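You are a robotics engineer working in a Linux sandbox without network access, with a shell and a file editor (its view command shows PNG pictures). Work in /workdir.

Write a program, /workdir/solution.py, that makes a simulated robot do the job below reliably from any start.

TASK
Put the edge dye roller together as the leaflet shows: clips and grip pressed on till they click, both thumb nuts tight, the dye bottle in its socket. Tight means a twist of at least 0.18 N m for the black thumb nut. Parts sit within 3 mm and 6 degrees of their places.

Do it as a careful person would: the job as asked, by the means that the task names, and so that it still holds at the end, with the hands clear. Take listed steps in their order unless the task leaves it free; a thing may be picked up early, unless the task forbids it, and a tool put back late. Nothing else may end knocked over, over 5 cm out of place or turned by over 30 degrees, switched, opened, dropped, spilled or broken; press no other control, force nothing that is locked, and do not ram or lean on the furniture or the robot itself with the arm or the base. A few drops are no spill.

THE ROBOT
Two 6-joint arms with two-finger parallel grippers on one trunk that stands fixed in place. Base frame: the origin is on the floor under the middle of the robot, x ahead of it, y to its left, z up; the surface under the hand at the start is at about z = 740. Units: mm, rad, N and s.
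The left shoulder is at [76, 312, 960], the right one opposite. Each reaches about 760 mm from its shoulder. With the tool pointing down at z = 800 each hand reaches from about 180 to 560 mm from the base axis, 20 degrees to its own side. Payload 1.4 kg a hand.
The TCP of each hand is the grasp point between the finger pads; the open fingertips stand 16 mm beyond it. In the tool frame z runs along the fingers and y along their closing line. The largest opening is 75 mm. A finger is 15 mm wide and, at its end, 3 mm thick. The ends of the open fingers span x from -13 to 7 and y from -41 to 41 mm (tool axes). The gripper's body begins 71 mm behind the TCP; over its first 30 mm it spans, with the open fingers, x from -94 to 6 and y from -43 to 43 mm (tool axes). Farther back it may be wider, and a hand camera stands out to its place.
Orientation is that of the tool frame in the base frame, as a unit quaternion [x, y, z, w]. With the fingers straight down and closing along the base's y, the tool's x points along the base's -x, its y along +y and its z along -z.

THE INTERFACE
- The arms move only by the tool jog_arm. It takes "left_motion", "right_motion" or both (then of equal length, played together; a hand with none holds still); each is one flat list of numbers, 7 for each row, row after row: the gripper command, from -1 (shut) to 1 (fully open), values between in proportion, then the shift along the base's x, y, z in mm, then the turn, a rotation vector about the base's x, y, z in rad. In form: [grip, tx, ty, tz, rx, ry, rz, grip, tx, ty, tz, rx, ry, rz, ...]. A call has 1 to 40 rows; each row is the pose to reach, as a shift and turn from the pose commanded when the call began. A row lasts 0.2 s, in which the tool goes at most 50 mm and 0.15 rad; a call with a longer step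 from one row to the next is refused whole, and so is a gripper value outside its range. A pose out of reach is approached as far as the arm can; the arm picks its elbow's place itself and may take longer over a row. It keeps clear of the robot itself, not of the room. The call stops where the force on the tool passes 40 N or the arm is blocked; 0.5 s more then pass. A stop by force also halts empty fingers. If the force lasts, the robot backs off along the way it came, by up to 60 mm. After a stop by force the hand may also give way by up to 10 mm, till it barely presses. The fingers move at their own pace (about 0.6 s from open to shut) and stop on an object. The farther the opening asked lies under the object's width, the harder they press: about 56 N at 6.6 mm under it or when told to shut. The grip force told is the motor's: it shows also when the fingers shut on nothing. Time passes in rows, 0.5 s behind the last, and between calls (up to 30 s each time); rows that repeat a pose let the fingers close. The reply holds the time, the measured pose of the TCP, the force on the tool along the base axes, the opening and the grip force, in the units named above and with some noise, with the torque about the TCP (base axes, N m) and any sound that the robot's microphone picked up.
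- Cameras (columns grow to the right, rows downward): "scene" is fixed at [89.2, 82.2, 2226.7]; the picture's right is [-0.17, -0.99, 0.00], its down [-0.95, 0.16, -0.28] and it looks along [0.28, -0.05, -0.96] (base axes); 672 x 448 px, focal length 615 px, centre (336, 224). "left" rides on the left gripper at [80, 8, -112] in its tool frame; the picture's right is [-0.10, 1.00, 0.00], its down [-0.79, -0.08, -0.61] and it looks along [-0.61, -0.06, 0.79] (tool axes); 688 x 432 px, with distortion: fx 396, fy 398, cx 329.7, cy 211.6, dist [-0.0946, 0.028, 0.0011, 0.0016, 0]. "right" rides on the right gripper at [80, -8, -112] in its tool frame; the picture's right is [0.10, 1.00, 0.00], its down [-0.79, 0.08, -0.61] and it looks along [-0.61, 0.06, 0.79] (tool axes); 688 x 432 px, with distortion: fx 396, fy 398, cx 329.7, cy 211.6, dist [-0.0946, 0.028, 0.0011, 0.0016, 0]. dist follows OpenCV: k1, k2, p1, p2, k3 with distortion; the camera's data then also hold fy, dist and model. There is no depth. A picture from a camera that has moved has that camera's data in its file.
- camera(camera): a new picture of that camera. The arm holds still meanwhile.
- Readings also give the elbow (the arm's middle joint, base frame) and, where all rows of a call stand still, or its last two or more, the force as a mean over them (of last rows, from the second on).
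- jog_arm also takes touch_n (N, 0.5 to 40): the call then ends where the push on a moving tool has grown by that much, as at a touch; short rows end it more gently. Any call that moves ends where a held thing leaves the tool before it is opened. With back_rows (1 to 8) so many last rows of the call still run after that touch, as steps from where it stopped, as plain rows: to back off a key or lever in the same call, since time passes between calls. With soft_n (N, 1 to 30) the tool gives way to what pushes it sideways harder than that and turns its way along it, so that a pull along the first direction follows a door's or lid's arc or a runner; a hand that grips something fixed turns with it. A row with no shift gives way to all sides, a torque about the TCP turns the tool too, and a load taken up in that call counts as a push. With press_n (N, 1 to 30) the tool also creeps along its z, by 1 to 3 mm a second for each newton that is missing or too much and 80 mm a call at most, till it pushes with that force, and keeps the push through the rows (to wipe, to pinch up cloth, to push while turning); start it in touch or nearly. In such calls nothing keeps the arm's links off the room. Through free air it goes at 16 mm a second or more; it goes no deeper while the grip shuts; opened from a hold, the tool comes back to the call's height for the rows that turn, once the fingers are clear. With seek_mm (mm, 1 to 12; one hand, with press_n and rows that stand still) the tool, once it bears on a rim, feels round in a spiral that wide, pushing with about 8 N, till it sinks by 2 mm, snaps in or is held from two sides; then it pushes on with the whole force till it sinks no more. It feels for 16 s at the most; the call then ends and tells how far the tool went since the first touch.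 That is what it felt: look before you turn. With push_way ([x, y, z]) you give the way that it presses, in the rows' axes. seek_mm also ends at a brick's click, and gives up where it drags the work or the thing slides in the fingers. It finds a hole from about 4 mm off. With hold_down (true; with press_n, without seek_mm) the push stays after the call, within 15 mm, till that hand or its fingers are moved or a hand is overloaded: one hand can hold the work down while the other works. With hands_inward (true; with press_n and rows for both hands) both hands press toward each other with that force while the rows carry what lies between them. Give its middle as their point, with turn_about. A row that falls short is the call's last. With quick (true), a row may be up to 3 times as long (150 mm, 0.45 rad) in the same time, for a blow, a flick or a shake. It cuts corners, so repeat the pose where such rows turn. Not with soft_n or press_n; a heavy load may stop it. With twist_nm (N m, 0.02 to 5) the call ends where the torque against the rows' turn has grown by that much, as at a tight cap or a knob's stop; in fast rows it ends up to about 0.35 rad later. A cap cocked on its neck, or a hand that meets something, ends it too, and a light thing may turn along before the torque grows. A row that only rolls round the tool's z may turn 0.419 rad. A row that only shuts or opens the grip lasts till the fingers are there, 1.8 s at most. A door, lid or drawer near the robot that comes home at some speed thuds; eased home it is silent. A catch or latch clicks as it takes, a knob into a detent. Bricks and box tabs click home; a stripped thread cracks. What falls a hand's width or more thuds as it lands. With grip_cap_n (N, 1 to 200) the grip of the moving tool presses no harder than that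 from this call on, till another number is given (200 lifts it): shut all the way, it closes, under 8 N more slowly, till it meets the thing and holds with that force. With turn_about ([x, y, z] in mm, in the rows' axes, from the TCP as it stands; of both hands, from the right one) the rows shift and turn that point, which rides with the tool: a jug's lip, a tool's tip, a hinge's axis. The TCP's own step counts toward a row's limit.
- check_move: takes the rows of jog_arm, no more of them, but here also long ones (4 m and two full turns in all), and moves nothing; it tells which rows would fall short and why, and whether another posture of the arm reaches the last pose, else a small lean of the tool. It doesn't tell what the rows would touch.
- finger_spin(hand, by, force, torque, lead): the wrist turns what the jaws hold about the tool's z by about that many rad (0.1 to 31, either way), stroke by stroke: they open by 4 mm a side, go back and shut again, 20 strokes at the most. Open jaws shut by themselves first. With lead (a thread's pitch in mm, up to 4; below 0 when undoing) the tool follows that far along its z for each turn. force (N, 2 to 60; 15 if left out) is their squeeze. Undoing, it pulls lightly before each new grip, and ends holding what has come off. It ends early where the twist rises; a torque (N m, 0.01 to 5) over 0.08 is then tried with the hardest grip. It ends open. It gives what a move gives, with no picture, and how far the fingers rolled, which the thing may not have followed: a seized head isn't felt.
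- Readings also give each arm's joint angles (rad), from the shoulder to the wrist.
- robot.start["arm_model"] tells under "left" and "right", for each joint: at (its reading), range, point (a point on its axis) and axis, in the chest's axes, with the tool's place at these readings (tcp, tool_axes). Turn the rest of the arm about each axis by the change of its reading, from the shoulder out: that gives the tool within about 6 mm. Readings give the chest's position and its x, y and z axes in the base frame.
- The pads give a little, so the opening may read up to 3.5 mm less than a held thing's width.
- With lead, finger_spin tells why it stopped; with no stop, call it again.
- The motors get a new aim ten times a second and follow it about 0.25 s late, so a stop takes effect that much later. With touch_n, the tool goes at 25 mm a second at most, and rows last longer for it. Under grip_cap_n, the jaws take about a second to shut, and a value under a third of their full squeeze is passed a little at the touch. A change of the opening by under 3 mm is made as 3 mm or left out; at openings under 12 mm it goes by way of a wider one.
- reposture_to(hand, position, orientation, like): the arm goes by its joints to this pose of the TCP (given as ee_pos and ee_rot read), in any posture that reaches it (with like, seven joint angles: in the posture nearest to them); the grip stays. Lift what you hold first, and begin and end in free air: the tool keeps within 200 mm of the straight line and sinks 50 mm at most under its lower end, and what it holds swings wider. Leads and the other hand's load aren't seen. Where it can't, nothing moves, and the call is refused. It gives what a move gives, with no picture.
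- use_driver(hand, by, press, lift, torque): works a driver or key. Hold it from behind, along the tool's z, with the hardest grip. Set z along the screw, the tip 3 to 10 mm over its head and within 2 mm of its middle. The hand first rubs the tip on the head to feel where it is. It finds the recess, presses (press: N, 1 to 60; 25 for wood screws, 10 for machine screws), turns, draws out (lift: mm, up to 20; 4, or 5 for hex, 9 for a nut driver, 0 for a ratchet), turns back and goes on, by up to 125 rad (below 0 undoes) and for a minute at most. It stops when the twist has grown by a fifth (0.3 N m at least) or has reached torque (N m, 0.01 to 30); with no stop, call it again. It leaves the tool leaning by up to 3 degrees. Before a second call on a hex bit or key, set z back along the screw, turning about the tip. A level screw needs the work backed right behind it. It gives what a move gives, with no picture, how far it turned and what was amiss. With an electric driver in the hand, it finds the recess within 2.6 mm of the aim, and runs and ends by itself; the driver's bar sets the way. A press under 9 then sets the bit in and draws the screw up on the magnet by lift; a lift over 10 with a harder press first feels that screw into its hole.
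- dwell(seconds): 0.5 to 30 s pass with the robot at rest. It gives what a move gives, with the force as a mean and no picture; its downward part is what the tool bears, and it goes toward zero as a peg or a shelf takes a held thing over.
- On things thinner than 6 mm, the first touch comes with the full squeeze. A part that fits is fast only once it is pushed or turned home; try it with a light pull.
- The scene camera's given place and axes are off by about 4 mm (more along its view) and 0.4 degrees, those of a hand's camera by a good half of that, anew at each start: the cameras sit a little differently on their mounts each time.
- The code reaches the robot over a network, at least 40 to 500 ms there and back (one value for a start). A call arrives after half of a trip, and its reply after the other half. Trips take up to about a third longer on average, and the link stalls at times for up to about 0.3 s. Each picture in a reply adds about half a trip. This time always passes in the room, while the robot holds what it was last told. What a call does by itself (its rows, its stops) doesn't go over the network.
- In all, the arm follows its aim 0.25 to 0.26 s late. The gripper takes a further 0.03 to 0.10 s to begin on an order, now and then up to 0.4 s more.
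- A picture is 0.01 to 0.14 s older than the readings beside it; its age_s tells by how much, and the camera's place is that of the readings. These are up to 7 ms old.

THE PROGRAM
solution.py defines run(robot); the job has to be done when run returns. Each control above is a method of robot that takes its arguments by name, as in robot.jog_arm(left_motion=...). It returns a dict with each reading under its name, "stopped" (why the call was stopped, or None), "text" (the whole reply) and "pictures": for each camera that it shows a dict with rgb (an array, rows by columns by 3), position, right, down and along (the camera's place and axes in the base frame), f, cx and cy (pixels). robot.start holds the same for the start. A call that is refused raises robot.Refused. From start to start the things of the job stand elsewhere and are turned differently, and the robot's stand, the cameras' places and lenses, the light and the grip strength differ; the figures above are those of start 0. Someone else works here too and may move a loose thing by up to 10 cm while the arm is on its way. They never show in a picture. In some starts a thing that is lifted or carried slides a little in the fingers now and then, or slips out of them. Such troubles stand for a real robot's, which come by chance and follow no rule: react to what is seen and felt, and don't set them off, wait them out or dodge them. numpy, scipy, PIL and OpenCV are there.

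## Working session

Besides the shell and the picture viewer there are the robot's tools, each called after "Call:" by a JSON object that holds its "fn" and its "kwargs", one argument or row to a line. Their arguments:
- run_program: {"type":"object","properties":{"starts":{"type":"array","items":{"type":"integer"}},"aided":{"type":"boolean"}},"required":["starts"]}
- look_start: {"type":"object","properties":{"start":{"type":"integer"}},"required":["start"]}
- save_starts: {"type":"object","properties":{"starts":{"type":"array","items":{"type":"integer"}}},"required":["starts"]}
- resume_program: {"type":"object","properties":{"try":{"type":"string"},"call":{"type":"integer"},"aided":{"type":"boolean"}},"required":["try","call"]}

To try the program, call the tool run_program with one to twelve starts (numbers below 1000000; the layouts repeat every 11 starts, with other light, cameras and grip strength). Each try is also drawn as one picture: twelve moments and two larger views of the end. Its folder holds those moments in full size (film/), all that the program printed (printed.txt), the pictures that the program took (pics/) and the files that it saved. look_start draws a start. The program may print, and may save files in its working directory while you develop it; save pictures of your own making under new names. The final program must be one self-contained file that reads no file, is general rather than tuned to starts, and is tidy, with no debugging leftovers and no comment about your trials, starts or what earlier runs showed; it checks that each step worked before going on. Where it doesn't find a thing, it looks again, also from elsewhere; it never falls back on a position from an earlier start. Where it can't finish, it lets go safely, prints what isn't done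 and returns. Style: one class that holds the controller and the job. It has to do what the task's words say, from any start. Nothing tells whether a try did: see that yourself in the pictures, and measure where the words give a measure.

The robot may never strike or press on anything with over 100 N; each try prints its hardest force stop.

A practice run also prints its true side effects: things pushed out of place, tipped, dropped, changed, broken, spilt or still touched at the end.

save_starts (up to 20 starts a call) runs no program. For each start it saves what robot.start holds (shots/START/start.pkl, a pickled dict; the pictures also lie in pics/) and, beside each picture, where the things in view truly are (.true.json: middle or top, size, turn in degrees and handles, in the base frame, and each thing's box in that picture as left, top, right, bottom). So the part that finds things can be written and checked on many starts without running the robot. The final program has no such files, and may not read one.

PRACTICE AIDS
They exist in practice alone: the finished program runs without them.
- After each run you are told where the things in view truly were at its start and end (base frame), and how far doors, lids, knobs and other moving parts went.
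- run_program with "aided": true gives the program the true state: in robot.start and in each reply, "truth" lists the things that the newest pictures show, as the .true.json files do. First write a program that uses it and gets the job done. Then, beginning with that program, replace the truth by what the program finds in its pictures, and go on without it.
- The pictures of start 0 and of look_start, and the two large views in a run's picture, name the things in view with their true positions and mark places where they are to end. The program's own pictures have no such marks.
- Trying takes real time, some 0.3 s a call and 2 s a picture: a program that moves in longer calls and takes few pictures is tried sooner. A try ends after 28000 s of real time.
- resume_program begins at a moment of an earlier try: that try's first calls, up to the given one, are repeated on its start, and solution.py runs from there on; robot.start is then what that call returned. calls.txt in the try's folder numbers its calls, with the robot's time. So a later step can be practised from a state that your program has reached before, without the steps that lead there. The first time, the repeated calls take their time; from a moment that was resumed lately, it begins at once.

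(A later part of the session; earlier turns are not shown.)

```bash
cd /workdir; cat src/d_see.py
```

```text
# ---------------------------------------------------------------- finding and measuring shapes

WORK_AREA = np.array([(220.0, -700.0), (800.0, 700.0)])


def on_level(picture, camera, pixels, height):
    rays = sight(picture, camera, pixels)
    return camera[:3, 3] + rays * ((height - camera[2, 3]) / np.minimum(rays[:, 2], -0.02))[:, None]


def white_balance(picture, camera):
    """Gains that give the table top its usual colour."""
    spots = lattice((*WORK_AREA[0], TABLE), (*WORK_AREA[1], TABLE), 8)
    pixels, depth = project(picture, camera, spots)
    u, v = pixels[in_frame(picture, pixels, depth)].astype(int).T
    colours = picture['rgb'][v, u].astype(float)
    low, high = np.percentile(colours.min(axis=1), (72, 92))
    table = colours[(colours.min(axis=1) >= low) & (colours.min(axis=1) <= high)]
    return (TONES['table'] / table.mean(axis=0)).astype(np.float32)


def likeness(colours, tones):
    """How well colours pass for tones in some light, shade or gloss, from 0 to 1."""
    tones = np.asarray(tones, np.float32)
    size = norm(tones, axis=-1)
    gloss = colours.min(axis=-1) - tones.min(axis=-1) * colours.max(axis=-1) / tones.max(axis=-1)
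    colours = colours - np.clip(gloss, 0, 30)[..., None]
    along = (colours * tones).sum(-1) / size
    near = np.clip(along, 0.45 * size, 1.25 * size + 45)
    off = (colours * colours).sum(-1) - 2 * near * along + near * near
    return np.exp(-0.5 * off / (9 + 0.09 * near) ** 2)


def agreement(picture, line, where, strength, moved):
    """How well a picture bears out an outline, in edges and in colour, from 0 to 1."""
    fit = support(where, strength, moved, 1.0)[0]
    known = np.nan_to_num(norm(line.due, axis=1)) > 45
    inner = line.pixels + (moved[:, None] - 2.2) * line.normal
    colours = cv2.remap(picture['levels'], inner[None].astype(np.float32), None, cv2.INTER_LINEAR)[0]
    fit[known] *= 0.3 + 0.7 * likeness(colours[known], line.tones[known])
    weight = np.where(line.rim, 1.0, 0.35)
    return fit @ weight / (weight.sum() + 5)


def align(picture, camera, form, expected, spread, others, rng, seed=None):
    """Lays a shape on its edges, coarse to fine, given its expected pose and that pose's covariance.

    seed: a pose that is about right in the picture. Gives the pose, the information gained and the agreement;
    None if the shape is out of sight."""
    root = np.linalg.cholesky(spread)
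    pose, left_open = expected, spread
    if seed is not None:
        sight_line = carry(seed, form.middle) - camera[:3, 3]
        sideways = np.cross(np.eye(3), unit(sight_line)) @ lever(seed[:3, :3] @ form.middle)[:3]
        pose, left_open = seed, inv(inv(spread) + sideways.T @ sideways / (1 + form.radius / 40) ** 2)
    line = outline(picture, camera, form, pose, others + [(form, pose)])
    if len(line.points) < 12:
        return None
    J = np.c_[line.gain, np.cross(line.points - pose[:3, 3], line.gain)]
    span = np.clip(3 * np.percentile(np.sqrt((J @ left_open * J).sum(1)), 75), 4, 60)
    for _ in range(7):
        scale = min(1.0, 16 / span)
        shown = rescaled(picture, scale) if scale < 1 else picture
        line = outline(shown, camera, form, pose, others + [(form, pose)])
        if len(line.points) < 12:
            return None
        J = np.c_[line.gain, np.cross(line.points - pose[:3, 3], line.gain)]
        where, strength = edge_marks(shown, line, round(span * scale))
        change, information = best_shift(J, where, strength, root, gap(expected, pose), span * scale, rng)
        pose, moved = nudged(pose, change), J @ change
        if span <= 5 and np.percentile(np.abs(moved), 90) < 1.2:
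            break
        span = max(4, span / 3, min(span / 1.5, np.percentile(np.abs(moved), 90) / scale))
    return Record(pose=pose, information=information, agreement=agreement(shown, line, where, strength, moved))


def rescaled(picture, scale):
    levels = cv2.resize(picture['levels'], None, fx=scale, fy=scale,
                        interpolation=cv2.INTER_AREA if scale < 1 else cv2.INTER_CUBIC)
    return dict(picture, rgb=levels, levels=levels, f=picture['f'] * scale, fy=picture.get('fy', picture['f']) * scale,
                cx=(picture['cx'] + 0.5) * scale - 0.5, cy=(picture['cy'] + 0.5) * scale - 0.5)


def covered(picture, camera, items, grow):
    """A mask of the pixels that placed shapes cover."""
    mask = np.zeros(picture['rgb'].shape[:2], np.uint8)
    for form, pose in items:
        for solid in form.solids:
            pixels, depth = project(picture, camera, carry(pose, solid.corners))
            if (depth > 5).sum() >= 3:
                cv2.fillConvexPoly(mask, cv2.convexHull(pixels[depth > 5].round().astype(np.int32)), 1)
    return cv2.dilate(mask, np.ones((2 * grow + 1,) * 2, np.uint8)) > 0


def edge_responses(picture, hidden, pad):
    """A function that gives, for a direction (0 to 11) and the tone on the inner side, where edges of that sort lie."""
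    levels = cv2.GaussianBlur(picture['levels'], (0, 0), 0.7)
    gx, gy = (cv2.Sobel(levels, cv2.CV_32F, *order) / 8 for order in ((1, 0), (0, 1)))
    xx, xy, yy = (gx * gx).sum(2), (gx * gy).sum(2), (gy * gy).sum(2)
    floor = (1.5 + 0.02 * levels.mean(axis=2)) ** 2

    @cache
    def alike(tone):
        return likeness(levels, tone)

    def widened(edge):
        return cv2.GaussianBlur(cv2.dilate(edge, np.ones((3, 3), np.uint8)), (0, 0), 0.8)

    @cache
    def response(direction, tone, stands_out):
        c, s = np.cos(direction * np.pi / 6), np.sin(direction * np.pi / 6)
        edge = (np.float32(c * c - s * s) * (xx - yy) + np.float32(4 * c * s) * xy) / (xx + yy + floor)
        inner, outer = (np.roll(alike(tone), (round(k * s), round(k * c)), (0, 1)) if tone else 1 for k in (2, -2))
        if stands_out:
            edge = widened((0.25 + 0.75 * np.maximum(edge, 0)) * (0.05 + 0.95 * inner) * (1 - 0.85 * outer))
        else:
            edge = widened(np.maximum(edge, 0) * (0.05 + 0.95 * inner)) * (1 - widened(np.maximum(-edge, 0)))
        return np.pad(np.where(hidden, np.float32(0.12), edge), pad, constant_values=0.12)

    return response


def scan(picture, camera, sort, turns, low, high, floor, hiding):
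    """Slides a part's outlines over the stretch of table from low to high; gives (score, pose), best first.

    turns: the orientations to try; floor: the height it would rest on; hiding: placed shapes in front of it."""
    centre = np.r_[(low + high) / 2, floor]
    away = norm(centre - camera[:3, 3])
    scale = float(np.clip((14 + sort.radius / 5) * away / (sort.radius * picture['f']), 0.15, 2.2))
    small, pad = rescaled(picture, scale), 200
    response = edge_responses(small, covered(small, camera, hiding, 2), pad)
    size = np.array(small['rgb'].shape[1::-1])
    tiles = np.ceil((high - low) / (0.3 * away)).astype(int)
    half = np.r_[(high - low) / tiles / 2, 0]
    found = []
    for index in np.ndindex(*tiles):
        place = np.r_[low, floor] + half * (2 * np.r_[index, 0] + 1)
        aloft = place + Z * sort.middle[2]
        window, depth = project(small, camera, aloft + half * [(a, b, 0) for a in SIDES for b in SIDES])
        (u0, v0), (u1, v1) = (np.clip(w, 0, size).astype(int) for w in (window.min(axis=0), window.max(axis=0) + 1))
        if depth.min() < 60 or u1 - u0 < 3 or v1 - v0 < 3:
            continue
        for R in turns:
            pose = resting(sort, R, place)
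            middle = carry(pose, sort.middle)
            line = outline(small, camera, sort.laden, pose, [(sort.laden, pose)], border=-pad)
            offsets = np.clip(np.round(line.pixels - project(small, camera, middle)[0]), -pad, pad).astype(int) + pad
            directions = np.round(np.arctan2(*line.normal.T[::-1]) * 6 / np.pi).astype(int) % 12
            known = np.nan_to_num(norm(line.due, axis=1)) > 45
            total, weights = np.zeros((v1 - v0, u1 - u0), np.float32), 1e-6
            for k in np.linspace(0, len(offsets) - 1, min(len(offsets), 40 + int(sort.radius / 2))).astype(int):
                tone = () if np.isnan(line.tones[k, 0]) else tuple(line.tones[k])
                edges = response(directions[k] % (12 if tone else 6), tone, known[k])
                weight = 1.0 if line.rim[k] else 0.4
                total += np.float32(weight) * edges[v0 + offsets[k, 1]:, u0 + offsets[k, 0]:][:v1 - v0, :u1 - u0]
                weights += weight
            for _ in range(2):
                v, u = np.unravel_index(total.argmax(), total.shape)
                spot = on_level(small, camera, (u0 + u, v0 + v), middle[2])[0]
                found.append((total[v, u] / weights, shifted(pose, spot - middle)))
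                cv2.circle(total, (int(u), int(v)), 10, 0, -1)
    return sorted(found, key=lambda f: -f[0])


def distinct(found, sort, count, apart, turned=np.inf):
    """The first few of scored poses that differ in place, or in the way their axes lie, from those before."""
    kept = []
    for score, pose in found:
        if len(kept) < count and all(
                norm(carry(pose, sort.middle) - carry(other, sort.middle)) > apart
                or norm(rotvec(nearest_spin(sort, pose, other)[:3, :3] @ other[:3, :3].T)) > rad(turned)
                for _, other in kept):
            kept.append((score, pose))
    return kept


def fitted_mount(picture, mount, opening, rng):
    """A hand camera's true pose on its tool, from where the open fingers show."""
    items = [(FINGERS[side], frame((0, side * opening / 2, 0))) for side in SIDES]
    fitted = mount
    for span in (24, 8, 5):
        lines = [outline(picture, fitted, *item, items) for item in items]
        J = np.concatenate([-np.c_[e.gain, np.cross(e.points - fitted[:3, 3], e.gain)][e.rim] for e in lines])
        where, strength = (np.concatenate([marks[e.rim] for marks, e in zip(both, lines)])
                           for both in zip(*[edge_marks(picture, e, span) for e in lines]))
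        root = np.sqrt(doubt(3, 3, 0.3, 0.3))
        fitted = nudged(fitted, best_shift(J, where, strength, root, gap(mount, fitted), span, rng)[0])
    return fitted
```

```bash
cd /workdir; sed -n 1,420p src/e_job.py
```

```text
# ---------------------------------------------------------------- the job

CRUISE = TABLE + 125
GONE, SEEN, SURE = 0.27, 0.4, 0.52
PICK_GAP, RELEASE_GAP = 6.0, 4.0
SKEWS = [frame(12 * Z, rot(rad(tilt))) @ frame(-12 * Z)
         for tilt in sorted(product(range(-21, 22, 7), (0, LEAN_STEP / 2), range(-21, 22, 7)), key=norm)]
PECKS = lattice((-5, -5, 0), (5, 5, 0), 0.5)[:, :2]
PATIENCE = 16


class Job:
    """Keeps an estimate of the arms and of everything on the table, and puts the roller together."""

    def __init__(self, robot):
        self.robot = robot
        self.rng = np.random.default_rng(0)
        self.things = []
        self.spread = np.diag(np.r_[FLAW_DOUBT, FLAW_DOUBT, np.zeros(6 * 20)])
        self.arms = [self.new_arm('left', 1, slice(0, FLAWS)), self.new_arm('right', -1, slice(FLAWS, 2 * FLAWS))]
        self.overview = None
        self.hints = {}
        self.heard = []
        self.setbacks = 0

    def new_arm(self, name, side, slot):
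        start = self.robot.start
        read = frame(start[name + '_ee_pos'], Rotation.from_quat(start[name + '_ee_rot']).as_matrix())
        picture = start['pictures'][name]
        given = inv(read) @ given_camera(picture)
        gains = white_balance(picture, given_camera(picture))
        opening = start[name + '_gripper_width']
        return Record(name=name, side=side, slot=slot, shoulder=np.add(start['chest position'], (60, 300 * side, 0)),
                      read=read, aim=read, opening=opening, asked=WIDEST, force=ORIGIN, torque=ORIGIN,
                      flaws=np.zeros(FLAWS), given=given, gains=[gains], load=None, width=0.0, parked=False,
                      mount=fitted_mount(dict(picture, levels=picture['rgb'] * gains), given, opening, self.rng))

    # ------------------------------------------------------------ what is where
    # One Kalman filter holds the errors of both arms' readings and of every thing's pose.
    # The pose of a held thing is kept in the tool frame.

    def tool(self, arm):
        """Where the hand truly is."""
        return nudged(arm.read, flaw_basis(arm.shoulder, arm.read) @ arm.flaws)

    def pose_of(self, thing):
        return thing.pose if thing.arm is None else self.tool(thing.arm) @ thing.pose

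    def known(self, sort):
        return [thing for thing in self.things if thing.sort is sort]

    def loose(self, sort):
        return [thing for thing in self.known(sort) if thing.seat is None]

    @property
    def base(self):
        return self.known(BASE)[0]

    def standing(self, *but):
        """The things that no hand holds, as placed shapes."""
        return [(t.sort.form, t.pose) for t in self.things if t.arm is None and not any(t is b for b in but)]

    def add(self, sort, pose, own_doubt, on=None):
        first = min(set(range(2 * FLAWS, len(self.spread), 6)) - {t.slot.start for t in self.things})
        thing = Record(sort=sort, pose=pose, slot=slice(first, first + 6), arm=None, seat=None, due=None,
                       agreement=0.0)
        self.things.append(thing)
        self.tie(thing, self.riding(pose, on), own_doubt)
        return thing

    def forget(self, thing):
        self.things = [t for t in self.things if t is not thing]
        self.tie(thing, self.riding(thing.pose, None), 0)

    def riding(self, pose, on):
        """How the error of a pose follows from the state, where it rides on a thing or an arm."""
        rows = np.zeros((6, len(self.spread)))
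        if any(on is arm for arm in self.arms):
            rows[:, on.slot] = lever(pose[:3, 3] - self.tool(on)[:3, 3]) @ flaw_basis(on.shoulder, on.read)
        elif on is not None:
            rows[:, on.slot] = lever(pose[:3, 3] - on.pose[:3, 3])
        return rows

    def tie(self, thing, rows, own_doubt):
        shared = rows @ self.spread
        self.spread[thing.slot], self.spread[:, thing.slot] = shared, shared.T
        self.spread[thing.slot, thing.slot] = shared @ rows.T + own_doubt

    def loosen(self, thing, more_doubt):
        self.spread[thing.slot, thing.slot] += more_doubt

    def relative(self, arm, thing):
        """How the error of a thing's pose, as the arm's camera would see it, follows from the state."""
        if thing.arm is arm:
            rows = self.riding(None, None)
            rows[:, thing.slot] = in_axes(self.tool(arm))
            return rows
        return self.riding(thing.pose, thing) - self.riding(thing.pose, arm)

    def fuse(self, view, thing, fit):
        rows = self.relative(view.arm, thing)
        prior = rows @ self.spread @ rows.T
        ray = unit(fit.pose[:3, 3] - self.camera_of(view.arm)[:3, 3])
        floor = doubt(0.15, 0.15, 12 / thing.sort.radius + 0.05, 12 / thing.sort.radius + 0.05)
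        floor[:3, :3] += 0.5 ** 2 * np.outer(ray, ray)
        soften = inv(np.eye(6) + fit.information @ floor)
        pull = soften @ (inv(prior) + fit.information) @ gap(fit.pose, self.pose_of(thing))
        gain = self.spread @ rows.T @ inv(np.eye(6) + soften @ fit.information @ prior)
        change = gain @ pull
        self.spread -= gain @ soften @ fit.information @ rows @ self.spread
        self.spread = (self.spread + self.spread.T) / 2
        for arm in self.arms:
            arm.flaws = arm.flaws + change[arm.slot]
        for each in self.things:
            twist, axis = change[each.slot], each.pose[:3, :3] @ each.sort.axis * each.sort.round
            each.pose = nudged(each.pose, np.r_[twist[:3], twist[3:] - axis * (axis @ twist[3:])])

    def absorb(self, reply):
        for arm in self.arms:
            read = frame(reply[arm.name + '_ee_pos'], Rotation.from_quat(reply[arm.name + '_ee_rot']).as_matrix())
            moved = distance(read, arm.read)
            keep = np.r_[np.ones(FLAWS - 6), [np.exp(-moved / 150 - min(moved / 15, 0.15))] * 6]
            arm.flaws = arm.flaws * keep
            self.spread[arm.slot] *= keep[:, None]
            self.spread[:, arm.slot] *= keep
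            self.spread[arm.slot, arm.slot] += np.diag(FLAW_DOUBT * (1 - keep ** 2))
            arm.read, arm.opening = read, reply[arm.name + '_gripper_width']
            arm.force, arm.torque = (np.array(reply[arm.name + key]) for key in ('_wrist_force', '_ft_torque'))

    # ------------------------------------------------------------ moving
    # Goals are true poses; arm.aim is the read pose at which the present command would leave an unloaded arm.

    def room(self, arm, poses):
        """How much room the arm has left to its limits, with the hand truly at these poses."""
        shift = arm.flaws[10:13] - mid_flaws(*arm.shoulder)[1][:3] @ arm.flaws[:10]
        return inverse(arm.shoulder + shift, poses, arm.flaws[:6])[1]

    def command_for(self, arm, goal, push=ORIGIN, sway=0.0):
        """The command that brings the hand to a true pose and makes it push (N) and twist (N mm) there.

        sway: how far to lean on each joint besides, as a multiple of what its friction takes up."""
        read = nudged(goal, -flaw_basis(arm.shoulder, goal) @ arm.flaws)
        wrench = np.r_[push, ORIGIN][:6]
        if arm.load:
            weight = Z * arm.load.sort.weight
            wrench += np.r_[weight, np.cross(goal[:3, :3] @ carry(arm.load.pose, arm.load.sort.middle), weight)]
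        q = inverse(arm.shoulder, read)[0]
        give = jacobian(arm.shoulder, q).T @ wrench / 1000 / STIFFNESS + DRAG * sway
        return nudged(read, gap(forward(arm.shoulder, q + give), forward(arm.shoulder, q)))

    def send(self, arm, commands, **options):
        """Plays commands, one a row; tells whether the arm went all the way."""
        rows = []
        for command in commands:
            before = rows[-1] if rows else arm.aim
            count = int(distance(command, before) / 44) + 1
            rows += [nudged(before, gap(command, before) * (k + 1) / count) for k in range(count)]
        arm.parked = False
        for first in range(0, len(rows), 40):
            motion = [float(v) for row in rows[first:first + 40]
                      for v in (2 * arm.asked / WIDEST - 1, *gap(row, arm.aim))]
            reply = self.robot.jog_arm(**{arm.name + '_motion': motion}, **options)
            self.absorb(reply)
            self.heard.append(str(reply.get('heard')))
            stopped = reply['stopped'] or 'out of reach' in reply['text']
            arm.aim = arm.read if stopped else rows[:first + 40][-1]
            self.check_grip(arm)
            if stopped:
                return False
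        return True

    def check_grip(self, arm):
        """Notices by the fingers' opening that a held part has slipped out or round."""
        if arm.load and abs(arm.opening - arm.width) > np.clip(arm.width / 2, 0.5, 3):
            if arm.opening < 0.5:
                self.lose(arm.load, 'has slipped out')
            arm.width = arm.opening
            raise RuntimeError(f'the {arm.load.sort.name} has slipped in the fingers')

    def planned(self, arm):
        """The true pose that the present command aims for."""
        here = self.tool(arm)
        return nudged(here, gap(arm.aim, self.command_for(arm, here)))

    def rock_through(self, arm, *stations):
        """Goes by stations of (pose, push, rows), rocking the joints so that their friction doesn't bend the way."""
        path = [arm.aim]
        for pose, push, rows in stations:
            start, end = path[-1], self.command_for(arm, pose, push)
            path += [nudged(start, gap(end, start) * (k + 1) / rows) for k in range(rows)]
        path = path[1:] + [end] * 3
        rock = gap(self.command_for(arm, pose, push, 1.3), end)
        return self.send(arm, [nudged(command, rock * (-1) ** (left + 1) * min(1, left / 3))
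                               for command, left in zip(path, reversed(range(len(path))))])

    def creep(self, arm, goal, pace=3.0, push=ORIGIN):
        """Goes slowly and straight to a pose, at pace mm a row."""
        rows = int(distance(arm.aim, self.command_for(arm, goal, push)) / pace) + 1
        return self.rock_through(arm, (goal, push, int(np.clip(rows, 2, 36))))

    def rise(self, arm, height):
        self.creep(arm, within_reach(arm.shoulder, shifted(self.tool(arm), height * Z)), pace=5)

    def settle(self, arm, goal, within=1.0):
        """Goes straight to a pose in free air, and corrects till it is there."""
        for _ in range(2):
            command = self.command_for(arm, goal)
            lead = line_to(arm.aim, command, 12) if distance(arm.aim, command) > 6 else []
            shake = [self.command_for(arm, goal, sway=sway) for sway in (1.8, -1.5, 1.2, -0.9, 0.6, 0)]
            if not self.send(arm, lead + shake):
                break
            off = gap(self.tool(arm), goal)
            arm.aim = nudged(arm.aim, off * (0.7 if norm(off[:3]) > 2.5 else 0.45))
            if norm(off * (1, 1, 0.5, 50, 50, 50)) < within:
                break

    def bulk(self, arm):
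        """Points on the hand and what it holds, in the tool frame."""
        if arm.load:
            return np.r_[skin(arm.opening), carry(arm.load.pose, arm.load.sort.form.rows[::3, 0])]
        return np.r_[skin(arm.opening), skin(arm.asked)]

    def raised(self, arm, pose):
        """The pose, lifted clear of what stands below it and brought within reach."""
        points = carry(pose, self.bulk(arm))
        lack = (height_at(self.maps()[-1], points) - points[:, 2]).max()
        return within_reach(arm.shoulder, shifted(pose, Z * max(lack, 0)))

    def travel(self, arm, goal):
        """Goes up as far as needed, across and down to a pose, with the other arm out of the way."""
        for other in self.arms:
            if other is not arm and not other.parked and not self.is_home(arm, goal):
                self.park(other)
        for _ in range(3):
            start = self.planned(arm)
            q0, q1 = inverse(arm.shoulder, np.array([start, goal]))[0]
            ends = [forward(arm.shoulder, q0 + (q1 - q0) * s) for s in np.linspace(0, 1, 9)]
            length = sum(map(distance, ends, ends[1:]))
            across = np.array([forward(arm.shoulder, q0 + (q1 - q0) * s) for s in np.r_[0, eased(length, 38)]])
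            points = self.bulk(arm) @ across[:, :3, :3].transpose(0, 2, 1) + across[:, None, :3, 3]
            ground = height_at(self.maps()[-1], points) + (14 if length > 60 else 0)
            if norm((goal - start)[:2, 3]) > 130:
                ground = np.maximum(ground, CRUISE)
            lack = (ground - points[..., 2]).max(axis=1)
            level = (across[:, 2, 3] + lack)[lack > 0].max(initial=0)
            across[:, 2, 3] = np.maximum(across[:, 2, 3], level)
            path = list(across[1:])
            if level > start[2, 3] + 1:
                path = line_to(start, across[0], 30) + path
            if level > goal[2, 3] + 1:
                path += line_to(across[-1], goal, 24)
            commands = [within_reach(arm.shoulder, self.command_for(arm, pose)) for pose in path]
            if self.send(arm, commands) or distance(arm.read, commands[-1]) < 20:
                return
            self.rise(arm, 40)
        raise RuntimeError(f'the {arm.name} arm is blocked')

    def home(self, arm):
        return frame(arm.shoulder + (120, 330 * arm.side, 70), aimed(70 * arm.side, 15, 0))

    def is_home(self, arm, pose):
        return distance(pose, self.home(arm)) < 1

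    def park(self, arm):
        if not arm.parked:
            self.travel(arm, self.home(arm))
            arm.parked = True

    def maps(self, *but):
        return height_maps(self.standing(*but))

    def open_to(self, arm, opening, commands=(), **options):
        """Opens or shuts the fingers, and then plays commands."""
        arm.asked = float(np.clip(opening, 0, WIDEST))
        return self.send(arm, [arm.aim, *commands], **options)

    # ------------------------------------------------------------ seeing

    def camera_of(self, arm):
        return self.tool(arm) @ arm.mount

    def snap(self, arm):
        picture = self.robot.camera(camera=arm.name)['pictures'][arm.name]
        arm.read = given_camera(picture) @ inv(arm.given)
        if len(arm.gains) < 7 and picture['along'][2] < -0.6:
            arm.gains.append(white_balance(picture, self.camera_of(arm)))
        return Record(arm=arm, picture=dict(picture, levels=picture['rgb'] * np.median(arm.gains, axis=0).astype('f')))

    def around(self, arm, but=None):
        """Everything but one thing that can show in the arm's camera, as placed shapes."""
        return hand_items(self.tool(arm), arm.opening) + [
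            (t.sort.form, self.pose_of(t)) for t in self.things if t is not but]

    def measure(self, view, thing, seed=None, form=None):
        """Corrects the estimate by a thing's edges; gives how well they agree, or None if it is out of sight."""
        rows = self.relative(view.arm, thing)
        fit = align(view.picture, self.camera_of(view.arm), form or thing.sort.form, self.pose_of(thing),
                    rows @ self.spread @ rows.T, self.around(view.arm, thing), self.rng, seed)
        thing.agreement = fit and fit.agreement
        if fit and fit.agreement > SEEN:
            self.fuse(view, thing, fit)
        return thing.agreement

    def look(self, arm, *wanted, but=None):
        """Takes a picture, and measures the wanted things after the largest others in it."""
        view = self.snap(arm)
        camera, marks = self.camera_of(arm), []
        for thing in self.things:
            if thing.arm is None and not any(thing is w for w in (but, *wanted)):
                pixels, depth = project(view.picture, camera, carry(thing.pose, thing.sort.form.corners))
                size = in_frame(view.picture, pixels, depth).mean() * thing.sort.radius / max(depth.mean(), 100)
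                if size > 0.08 and depth.mean() < 420:
                    marks.append((size, thing))
        for thing in [t for _, t in sorted(marks, key=lambda m: -m[0])[:3]] + list(wanted):
            self.measure(view, thing)
        return view

    def go_and_look(self, spot, *wanted, away=230, side=0, but=None):
        """Looks at a spot from a free place, in a new direction each time that side is another number."""
        best, heights, screens = [], self.maps()[-1], self.standing(but, *wanted)
        patch = spot + lattice((-12, -12, 0), (12, 12, 0), 12)
        for arm in (arm for arm in self.arms if arm.load is None):
            azimuth, points = heading(spot - arm.shoulder), skin(WIDEST)
            for pitch in (-15, 0, 12, 24, 36):
                for roll in (-70, -35, 0, 35, 70):
                    R = aimed(azimuth, pitch, roll)
                    ray = R @ unit((-0.5, 0, 0.86))
                    for back in range(away, away + 160, 15):
                        pose = frame(spot - ray * back - R @ arm.mount[:3, 3], R)
                        placed = carry(pose, points)
                        if (placed[:, 2] > np.maximum(height_at(heights, placed) + 12, self.lowest_safe())).all():
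                            hidden = (first_hits(screens, spot - ray * back, patch)[0] < 1 - 20 / back).mean()
                            cost = (back / 60 + abs(ray[2] + 0.8) * 12 + abs(roll - 45 * side) / 25 + 8 * hidden
                                    + 1.5 * arm.parked + norm(spot - arm.shoulder) / 100)
                            if self.room(arm, pose) > 0.06:
                                best.append((cost, arm, pose))
                            break
        if not best:
            raise RuntimeError('a place cannot be looked at')
        _, arm, pose = min(best, key=lambda b: b[0])
        arm.asked = WIDEST
        self.travel(arm, pose)
        return self.look(arm, *wanted, but=but)

    def lowest_safe(self):
        """How low a hand may go over ground that has not been looked at."""
        return TABLE + 55 if self.known(BOTTLE) and all(map(self.known, FIXTURES)) else CRUISE

    def floor_at(self, point):
        for thing in self.things:
            if thing.sort in FIXTURES:
                slab = thing.sort.form.solids[0].corners.max(axis=0)
                if (np.abs(carry(inv(thing.pose), point)[:2]) < slab[:2]).all():
                    return TABLE + slab[2]
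        return TABLE

    def recognise(self, view, sort, spot, reach, hints=()):
        """The best fit of a part that is not known yet within reach of a spot, lying flat or else askew."""
        arm, fixture = view.arm, sort in FIXTURES
        camera, others = self.camera_of(arm), self.around(arm)
        hiding = hand_items(self.tool(arm), arm.opening) + self.standing(*[t for t in self.things if t.sort in FIXTURES])
        found = scan(view.picture, camera, sort, stances(sort, 6 if fixture else 15), spot[:2] - reach,
                     spot[:2] + reach, TABLE, hiding)

        def tried(pose, own_doubt):
            rows = self.riding(pose, arm)
            fit = align(view.picture, camera, sort.laden, pose, own_doubt + rows @ self.spread @ rows.T, others,
                        self.rng, pose)
            if not fit or any(norm(carry(fit.pose, sort.middle) - carry(t.pose, sort.middle)) < 0.7 * sort.radius
                              for t in self.known(sort)):
                return []
            return [Record(fit=fit, guess=pose, own_doubt=own_doubt, score=fit.agreement)]

        flat = []
        for _, pose in distinct(found, sort, 3 if fixture else 7, sort.radius / 2, 25):
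            ray = carry(pose, sort.middle) - camera[:3, 3]
            floor = self.floor_at(carry(pose, sort.middle) + ray * 9 / ray[2])
            flat += tried(shifted(pose, ray * (floor - TABLE) / ray[2]), doubt(6, 0.4, 0.3, 7))
        flat.sort(key=lambda f: -f.score)
        heights = self.maps()[-1]
        askew = [f for each in flat[:0 if fixture else 3]
                 if height_at(heights, carry(each.fit.pose, sort.form.corners)).max() > TABLE + MARGINS[-1] + 2
                 for f in tried(each.fit.pose, doubt(5, 5, 9, 5)) if lowest(sort.form, f.fit.pose) > TABLE - 6]
        hinted = [f for pose in hints for f in tried(pose, doubt(3, 0.9, 1.5, 3))]
        return max(hinted + flat + askew, key=lambda f: f.score - 0.06 * (f.own_doubt[2, 2] > 1), default=None)

    def adopt(self, view, sort, found):
        thing = self.add(sort, found.guess, found.own_doubt + doubt(30, 0, 0, 10))
        self.measure(view, thing, found.fit.pose, sort.laden)
        thing.agreement = None
        return thing

    def leads(self, sort):
        """Places where the scene camera shows something like that part, which no known thing accounts for."""
        if self.overview is None:
            for arm in self.arms:
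                self.park(arm)
            picture = self.robot.camera(camera='scene')['pictures']['scene']
            self.overview = dict(picture, levels=picture['rgb'] * white_balance(picture, given_camera(picture)))
        hiding = self.standing(*[t for t in self.things if t.sort in FIXTURES and sort not in FIXTURES])
        turns = stances(sort, 6 if sort in FIXTURES else 15 if sort.radius > 30 else 45)
        found = scan(self.overview, given_camera(self.overview), sort, turns, *WORK_AREA, TABLE, hiding)
        spots = [carry(pose, sort.middle) for _, pose in distinct(found, sort, 12, max(30, sort.radius * 0.7))]
        return [spot for spot in spots if self.in_range(spot)][:6]

    def in_range(self, spot):
        return WORK_AREA[0, 0] - 20 < spot[0] and min(norm(spot - arm.shoulder) for arm in self.arms) < 745

    def places_to_look(self, sort, hints):
        for pose in hints:
            yield carry(pose, sort.middle), 50, 0
        for pose in hints[-1:]:
            yield carry(pose, sort.middle), 130, 1
            self.overview = None
        for spot in self.leads(sort):
            yield spot, 45, (self.setbacks + 1) % 3 - 1
        for spot in lattice((310, -600, TABLE), (710, 600, TABLE), 200):
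            yield spot, 130, -1
```

```bash
cd /workdir; sed -n 420,760p src/e_job.py
```

```text
            yield spot, 130, -1

    def find(self, sort):
        """Looks for one more thing of a sort: where it was last, where the scene camera shows its like, everywhere."""
        hints = self.hints.get(sort.name, ())
        least = SEEN + 0.1 * (sort in (CHEEK, PLATE))
        for spot, reach, side in self.places_to_look(sort, hints):
            if not self.in_range(spot):
                continue
            view = self.go_and_look(spot, away=int(200 + sort.radius / 2 + reach / 2), side=side)
            found = self.recognise(view, sort, spot, reach, hints)
            if not found or found.score < least or not self.in_range(found.fit.pose[:3, 3]):
                continue
            thing = self.adopt(view, sort, found)
            for rider, place in sort.riders:
                self.add(rider, thing.pose @ frame(place), doubt(1.0, 0.4, 0.6, 0.8), thing)
            if sort in FIXTURES and found.score > SURE:
                return
            spot = carry(thing.pose, sort.middle)
            view = self.go_and_look(spot, thing, away=int(190 + sort.radius / 2), side=side - 1 if side > -1 else 1)
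            if sort in FIXTURES or (thing.agreement or 0) > max(least + 0.03, found.score - 0.15, 0.95 - found.score):
                return
            self.forget(thing)
            found = self.recognise(view, sort, spot, 35)
            if found and found.score > (SEEN if norm(misplacement(sort, found.fit.pose, thing.pose)[:3]) < 5
                                        else SURE + 2 * (least - SEEN)):
                self.adopt(view, sort, found)
                return
        self.overview = None
        raise RuntimeError(f'no {sort.name} can be found')

    # ------------------------------------------------------------ planning

    def grasp_costs(self, sort, grasps, poses, maps, finger_gap, steepest, run_up=ORIGIN):
        """What it costs to hold a part, by pose, arm, grasp and spin of the part."""
        turned = np.array(poses)[:, None] @ sort.spins
        local = np.array([g.pose for g in grasps])
        own, widths, spots = (np.array(v) for v in zip(*[(g.cost, g.pinch.width, g.spot) for g in grasps]))
        up = turned[..., 2, :3]
        n, s, g = np.nonzero((np.abs(up @ local[:, :3, 1].T) < np.sin(rad(steepest)))
                             & (up @ local[:, :3, 2].T < -0.2) & np.isfinite(own))
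        tools = turned[n, s] @ local[g]
        before = tools.copy()
        before[:, :3, 3] += run_up
        above = before.copy()
        above[:, 2, 3] += 25
        room = np.array([np.min([self.room(arm, p) for p in (tools, before, above)], axis=0) for arm in self.arms])
        free = np.zeros(len(tools))
        for width in set(widths):
            k = np.flatnonzero((widths[g] == width) & (room.max(axis=0) > 0.03))
            points = np.r_[skin(min(width + 2 * finger_gap, WIDEST)), skin(width)[:2 * len(FINGER_SKIN):2]]
            free[k] = clearance(maps, tools[k], points)
            if abs(run_up[1]) > 1:
                free[k] = np.minimum(free[k], clearance(maps, before[k], points))
        overhang = np.einsum('kij,kj->ki', turned[n, s, :3, :3], sort.middle - spots[g])
        twist = sort.weight * (np.cross(overhang, Z) * tools[:, :3, 1]).sum(axis=1)
        cost = (own[g] + np.interp(free, (0, *MARGINS), (np.inf, 5, 1.6, 0.4, 0)) + (twist / 25) ** 2
                + 2 * (1 + tools[:, 2, 2]) + 4 * tools[:, 2, 1] ** 2
                + np.where(room > 0.03, 40 * np.maximum(0.25 - room, 0) ** 2 + 0.03 / np.maximum(room, 0.03), np.inf))
        table = np.full((len(turned), 2, len(grasps), len(sort.spins)), np.inf, np.float32)
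        table[n, :, g, s] = np.nan_to_num(cost.T, nan=np.inf, posinf=np.inf)
        return table

    def best_spins(self, *how):
        table = self.grasp_costs(*how)
        return table.min(axis=3), table.argmin(axis=3)

    def free_spots(self, thing, maps):
        """A few places on the bare table, with room around them, to set a part down."""
        room = cv2.distanceTransform((maps[0] < TABLE + 2).astype(np.uint8), cv2.DIST_L2, 3)
        spots = lattice((290, -520, TABLE), (560, 520, TABLE), 15)
        wide = height_at(room, spots) - thing.sort.radius
        in_the_way = np.exp(-((spots[:, 1] - self.base.pose[1, 3]) / 130) ** 2) * (thing.sort is BOTTLE)
        worth = np.minimum(wide, 65) - np.abs(spots[:, 1]) / 25 - np.abs(spots[:, 0] - 380) / 8 - 40 * in_the_way
        chosen = []
        for k in np.argsort(-worth):
            if wide[k] > 25 and len(chosen) < 4 and all(norm(spots[k] - other) > 130 for other in chosen):
                chosen.append(spots[k])
        return chosen

    def first_grasps(self, thing, grasps, maps):
        """What it costs to take a part up, by arm and grasp; with the part's spin and the hand's skew for each.

        A small part that can hardly be reached is pinched askew, to bring it nearer."""
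        sort = thing.sort
        if thing.arm:
            cost = np.full((2, len(grasps)), np.inf)
            cost[int(thing.arm is self.arms[1]), -1] = 0
            return cost, np.zeros(cost.shape, int), np.zeros(cost.shape, int)
        tables = [self.best_spins(sort, grasps, [thing.pose], maps, PICK_GAP, 22)]
        for skew in SKEWS[1:] if sort.radius < 60 else ():
            extra = 3 + np.square(np.degrees(norm(rotvec(skew))) / 9)
            if min(costs.min() for costs, _ in tables) < extra + 5:
                break
            askew = [Record(pose=g.pose @ skew, pinch=g.pinch, spot=g.spot,
                            cost=g.cost + extra if g.pinch.cost < 1 else np.inf) for g in grasps]
            tables.append(self.best_spins(sort, askew, [thing.pose], maps, PICK_GAP + 1, 32))
        costs, spins = (np.concatenate(both) for both in zip(*tables))
        costs = costs + self.rng.uniform(0, 1.5 * self.setbacks, costs.shape)
        best = costs.argmin(axis=0)
        return costs.min(axis=0), np.take_along_axis(spins, best[None], 0)[0], best

    def plan(self, thing, seat, aside=False, without=None):
        """The first move on the cheapest way of a part to its seat, by way of the table where it must be.

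        aside: the first move has to end on the table; without: a thing to think away."""
        sort, maps = thing.sort, self.maps(thing, without)
        grasps = grasps_of(sort)
        if thing.arm:
            grasps = grasps + [Record(pose=inv(thing.pose), pinch=Record(width=thing.arm.width), spot=sort.middle, cost=0)]
        start, spin, skew = self.first_grasps(thing, grasps, maps)
        goals = [shifted(self.seat_pose(sort, seat), sort.drop * Z)]
        (fit,), (end_spin,) = self.best_spins(sort, grasps, goals, maps, RELEASE_GAP, 46, -sort.way * (sort.entry + 6))
        total = np.where((skew > 0) | aside, np.inf, start + fit)
        a, g = np.unravel_index(total.argmin(), total.shape)
        goal, cost = goals[0] @ sort.spins[end_spin[a, g]], total[a, g]
        spots = self.free_spots(thing, maps) if cost > 14 else ()
        if len(spots):
            goals = [resting(sort, R, spot) for spot in spots for R in stances(sort, 30, fallen=False)]
            take, spins = self.best_spins(sort, grasps, goals, maps, PICK_GAP, 8)
            leans = round(360 / LEAN_STEP)
            tips = (0, -1, 1, -2, 2) if sort in LOOSE or sort is GRIP else (0,)
            index = np.arange(len(grasps))
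            like = np.array([np.where(index < len(sort.grasps), index // leans * leans + (index + k) % leans, index)
                             for k in tips])
            put = take[:, :, like] + 0.7 * np.square(tips)[:, None]
            to_go = fit
            for _ in range(3):
                onward = put.min(axis=2) + 10 + np.minimum((take + to_go).min(axis=(1, 2)), 1000)[:, None, None]
                to_go = np.minimum(fit, onward.min(axis=0))
            if (start + onward).min() < min(cost, np.inf if aside else 1000):
                n, a, g = np.unravel_index((start + onward).argmin(), onward.shape)
                other = like[put[n, a, :, g].argmin(), g]
                goal = goals[n] @ sort.spins[spins[n, a, other]] @ grasps[other].pose @ inv(grasps[g].pose)
                goal, cost, seat = shifted(goal, Z * (TABLE - lowest(sort.form, goal))), (start + onward).min(), None
        if not np.isfinite(cost):
            return None
        return Record(thing=thing, arm=self.arms[a], grasp=grasps[g], spin=sort.spins[spin[a, g]],
                      skew=SKEWS[skew[a, g]], goal=goal, end_spin=sort.spins[end_spin[a, g]], seat=seat, cost=cost)

    def hosts(self, sort, seat):
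        """The fitted parts that are to take a part."""
        return [t for t in self.known(sort.host) if t.seat is not None and (len(sort.seats) == 1 or t.seat == seat)]

    def seat_pose(self, sort, seat):
        """Where a part is to go, given how far ahead or back the parts that take it have come to sit."""
        offsets = [misplacement(host.sort, host.pose, self.base.pose @ host.sort.seats[host.seat])[:3]
                   @ self.base.pose[:3, 0] for host in self.hosts(sort, seat)]
        return self.base.pose @ shifted(sort.seats[seat], X * np.mean(offsets or 0))

    def off_seat(self, thing, seat):
        """The twist from a part's seat to where it is."""
        return misplacement(thing.sort, self.pose_of(thing), self.seat_pose(thing.sort, seat))

    def before_seat(self, thing, seat):
        """How far a part is before a seat, and its shift to the side of the way in, in the base's axes."""
        off = self.off_seat(thing, seat)[:3] @ self.base.pose[:3, :3]
        height = -off @ thing.sort.way
        return height, off + height * thing.sort.way

    def is_at(self, thing, seat, within):
        height, aside = self.before_seat(thing, seat)
        return norm(aside) < 6 and -5 < height < within

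    def way_in(self, sort):
        return self.base.pose[:3, :3] @ sort.way

    # ------------------------------------------------------------ taking and letting go

    def stand_off(self, arm, pose, back=45):
        """Goes to where the camera overlooks what a hand at that pose would reach."""
        self.travel(arm, self.raised(arm, shifted(pose, 10 * Z - back * pose[:3, 2])))

    def over(self, thing, tool):
        """The tool pose, moved up along its pads till the fingertips clear a part."""
        top = carry(thing.pose, thing.sort.form.corners)[:, 2].max()
        height = np.clip(top - carry(tool, FINGER_SKIN)[:, 2].min() + 5, 8, 45)
        return shifted(tool, height * unit(Z - tool[2, 1] * tool[:3, 1]))

    def lose(self, thing, why):
        """Gives a part up as missing, and keeps the poses where it most likely is."""
        sort, hints = thing.sort, [self.pose_of(thing)]
        if thing.arm:
            thing.arm.load = None
            places = [thing.origin] + [self.seat_pose(sort, seat) for seat in range(len(sort.seats))]
            hints = ([pose for pose in places if norm((pose - hints[0])[:2, 3]) < 30]
                     + [resting(sort, hints[0][:3, :3], np.r_[carry(hints[0], sort.middle)[:2], TABLE])])
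        if thing.seat is None or sort is NUT:
            self.hints[sort.name] = hints
            self.forget(thing)
        raise RuntimeError(f'the {sort.name} {why}')

    def expect(self, arm, thing, least):
        """Measures a standing part, searching wider if need be; gives it up if it isn't there."""
        view = self.look(arm, thing)
        if (thing.agreement or 0) < SEEN:
            self.loosen(thing, doubt(4, 1.5, 1.5, 4))
            if (self.measure(view, thing) or 0) < least:
                self.lose(thing, 'is not where it was')

    def close_in(self, arm, thing, grasp, width):
        """Brings the open fingers to a pose, given in a standing part's frame, round a width of it."""
        arm.asked = WIDEST
        self.stand_off(arm, self.over(thing, thing.pose @ grasp))
        self.loosen(thing, doubt(1.5, 0.3, 0.5, 1.5))
        self.expect(arm, thing, SEEN)
        arm.asked = min(width + 2 * PICK_GAP, WIDEST)
        self.travel(arm, self.over(thing, thing.pose @ grasp))
        self.settle(arm, self.over(thing, thing.pose @ grasp), within=1.5)
        self.expect(arm, thing, GONE)
        self.creep(arm, thing.pose @ grasp)
        for _ in range(3):
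            self.look(arm, thing)
            if norm(gap(self.tool(arm), thing.pose @ grasp) * (1, 1, 1, 40, 40, 40)) < 1.7:
                break
            self.settle(arm, thing.pose @ grasp)

    def slide_doubt(self, thing, slide, twist):
        """The covariance of a held part's pose after it may have slid between the pads."""
        carried = lever(thing.pose[:3, 3] - (0, 0, 9))
        sizes = np.r_[slide, 0.2 + slide / 20, slide, rad((0.3 + twist / 12, twist, 0.3 + twist / 12))]
        return carried @ np.diag(sizes ** 2) @ carried.T

    def take_hold(self, arm, thing, pinch):
        """Shuts the fingers, which squares the part to the pads as far as the opening shows it."""
        pose, thing.origin = inv(self.tool(arm)) @ thing.pose, thing.pose
        point, axis = carry(pose, pinch.point), pose[:3, :3] @ pinch.axis
        squaring = rotvec(swing(axis, Y * np.sign(axis[1])))
        self.open_to(arm, 0)
        if not max(pinch.width - 4.5, 0.5) < arm.opening < pinch.width + 2 + 16 * norm(squaring):
            self.lose(thing, 'was missed')
        unsure = squaring * (0.5 if arm.opening > pinch.width + 0.3 else 0.1)
        R = rot(squaring - unsure) @ pose[:3, :3]
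        thing.pose, thing.arm, thing.best = frame(point * (1, 0, 1) - R @ pinch.point, R), arm, 0.0
        arm.load, arm.width = thing, arm.opening
        unsure = lever(-R @ pinch.point) @ np.r_[ORIGIN, unsure]
        self.tie(thing, self.riding(None, None), self.slide_doubt(thing, 1 + norm(unsure[3:]) * 8, 2.0)
                 + doubt(0.3, 0.3, 0.5, 0.5) + np.outer(unsure, unsure))

    def check_hold(self, thing, *wanted, slide=1.0):
        """Measures a held part, and what lies beyond it; searches wider if it shows worse than it did."""
        self.loosen(thing, self.slide_doubt(thing, slide, 1.5 * slide))
        view = self.look(thing.arm, thing, *wanted)
        if (thing.agreement or 0) < max(SEEN, thing.best - 0.13):
            self.loosen(thing, self.slide_doubt(thing, 5, 12))
            self.measure(view, thing)
        thing.best = max(thing.best - 0.04, thing.agreement or 0)

    def draw_out(self, thing):
        """Takes a held part straight out of the seat that it is at, or else straight up."""
        sort = thing.sort
        at_seat = any(self.is_at(thing, seat, sort.entry + 4) for seat in range(len(sort.seats)))
        self.creep(thing.arm, shifted(self.tool(thing.arm), 22 * (-self.way_in(sort) if at_seat else Z)))

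    def pick(self, move):
        thing = move.thing
        thing.pose = thing.pose @ move.spin
        self.close_in(move.arm, thing, move.grasp.pose @ move.skew, move.grasp.pinch.width + 6 * norm(rotvec(move.skew)))
        self.take_hold(move.arm, thing, move.grasp.pinch)
        self.draw_out(thing)
        self.check_hold(thing)

    def unload(self, thing):
        """Counts a held part as standing where it is."""
        arm = thing.arm
        rows = self.riding(self.pose_of(thing), arm) + self.relative(arm, thing)
        thing.pose, thing.arm, arm.load = self.pose_of(thing), None, None
        self.tie(thing, rows, doubt(0.8, 0.8, 1.2, 1.2))

    def let_go(self, arm, thing):
        """Takes the push off, opens the fingers and draws them away from a part."""
        if thing.arm:
            self.unload(thing)
        tool = self.tool(arm)
        if arm.asked == 0:
            self.send(arm, line_to(arm.aim, arm.read, 15))
            self.open_to(arm, arm.opening + 1 + 2 * RELEASE_GAP)
        self.creep(arm, within_reach(arm.shoulder, self.over(thing, tool)))
        self.stand_off(arm, self.planned(arm), 35)
        self.open_to(arm, WIDEST)

    def touch_down(self, thing):
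        """Lowers a held part till it bears on something, and leaves it there to be found anew."""
        arm = thing.arm
        for _ in range(30):
            before = self.tool(arm)[2, 3]
            self.creep(arm, shifted(self.planned(arm), -6 * Z), pace=2)
            if self.tool(arm)[2, 3] - self.planned(arm)[2, 3] > 3.5 and before - self.tool(arm)[2, 3] < 3:
                break
        self.let_go(arm, thing)
        self.hints[thing.sort.name] = [thing.pose]
        self.forget(thing)

    def set_down(self, thing, goal):
        arm = thing.arm
        self.travel(arm, self.raised(arm, shifted(goal @ inv(thing.pose), 20 * Z)))
        self.check_hold(thing, slide=2)
        self.settle(arm, shifted(goal @ inv(thing.pose), 8 * Z), within=2)
        self.touch_down(thing)

    def put_aside(self, thing):
        """Brings a part, held or not, to a free place on the table."""
        if thing.arm:
            self.draw_out(thing)
            self.check_hold(thing, slide=3)
        move = self.plan(thing, 0, aside=True)
        if not thing.arm:
            if move is None:
                raise RuntimeError(f'the {thing.sort.name} cannot be reached')
            self.pick(move)
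        self.set_down(thing, move.goal if move else thing.origin)

    def back_off(self):
        """Frees the empty hands after a mishap, and lifts them clear."""
        for arm in self.arms:
            if not arm.load and not arm.parked:
                if arm.asked < arm.opening - 0.5:
                    self.open_to(arm, arm.opening + 2 * PICK_GAP)
                self.rise(arm, 35)

    # ------------------------------------------------------------ fitting
    # The cameras bring a part to within a millimetre or two of its way in; the rest is done by touch.

    def entering(self, move, height, aside=ORIGIN, twist=0.0):
        """The tool pose that holds a part at some height before its seat."""
        sort = move.thing.sort
        return (self.seat_pose(sort, move.seat) @ frame(aside - height * sort.way, turn(sort.way, twist))
                @ move.end_spin @ inv(move.thing.pose))

    def check_aim(self, move, slide):
        self.check_hold(move.thing, self.base, *self.hosts(move.thing.sort, move.seat), slide=slide)

    def line_up(self, move):
        """Brings a held part just before its way in."""
        thing, arm = move.thing, move.arm
        self.check_aim(move, slide=2)
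        home = shifted(self.entering(move, thing.sort.stop + thing.sort.drop), 2.5 * Z)
        if self.room(arm, home) < -0.02 or not clearance(self.maps(), home[None], skin(arm.opening))[0]:
            raise RuntimeError(f'the {thing.sort.name} lies badly in the fingers')
        for _ in range(3):
            self.settle(arm, self.entering(move, thing.sort.entry + 6), within=1.1)
```

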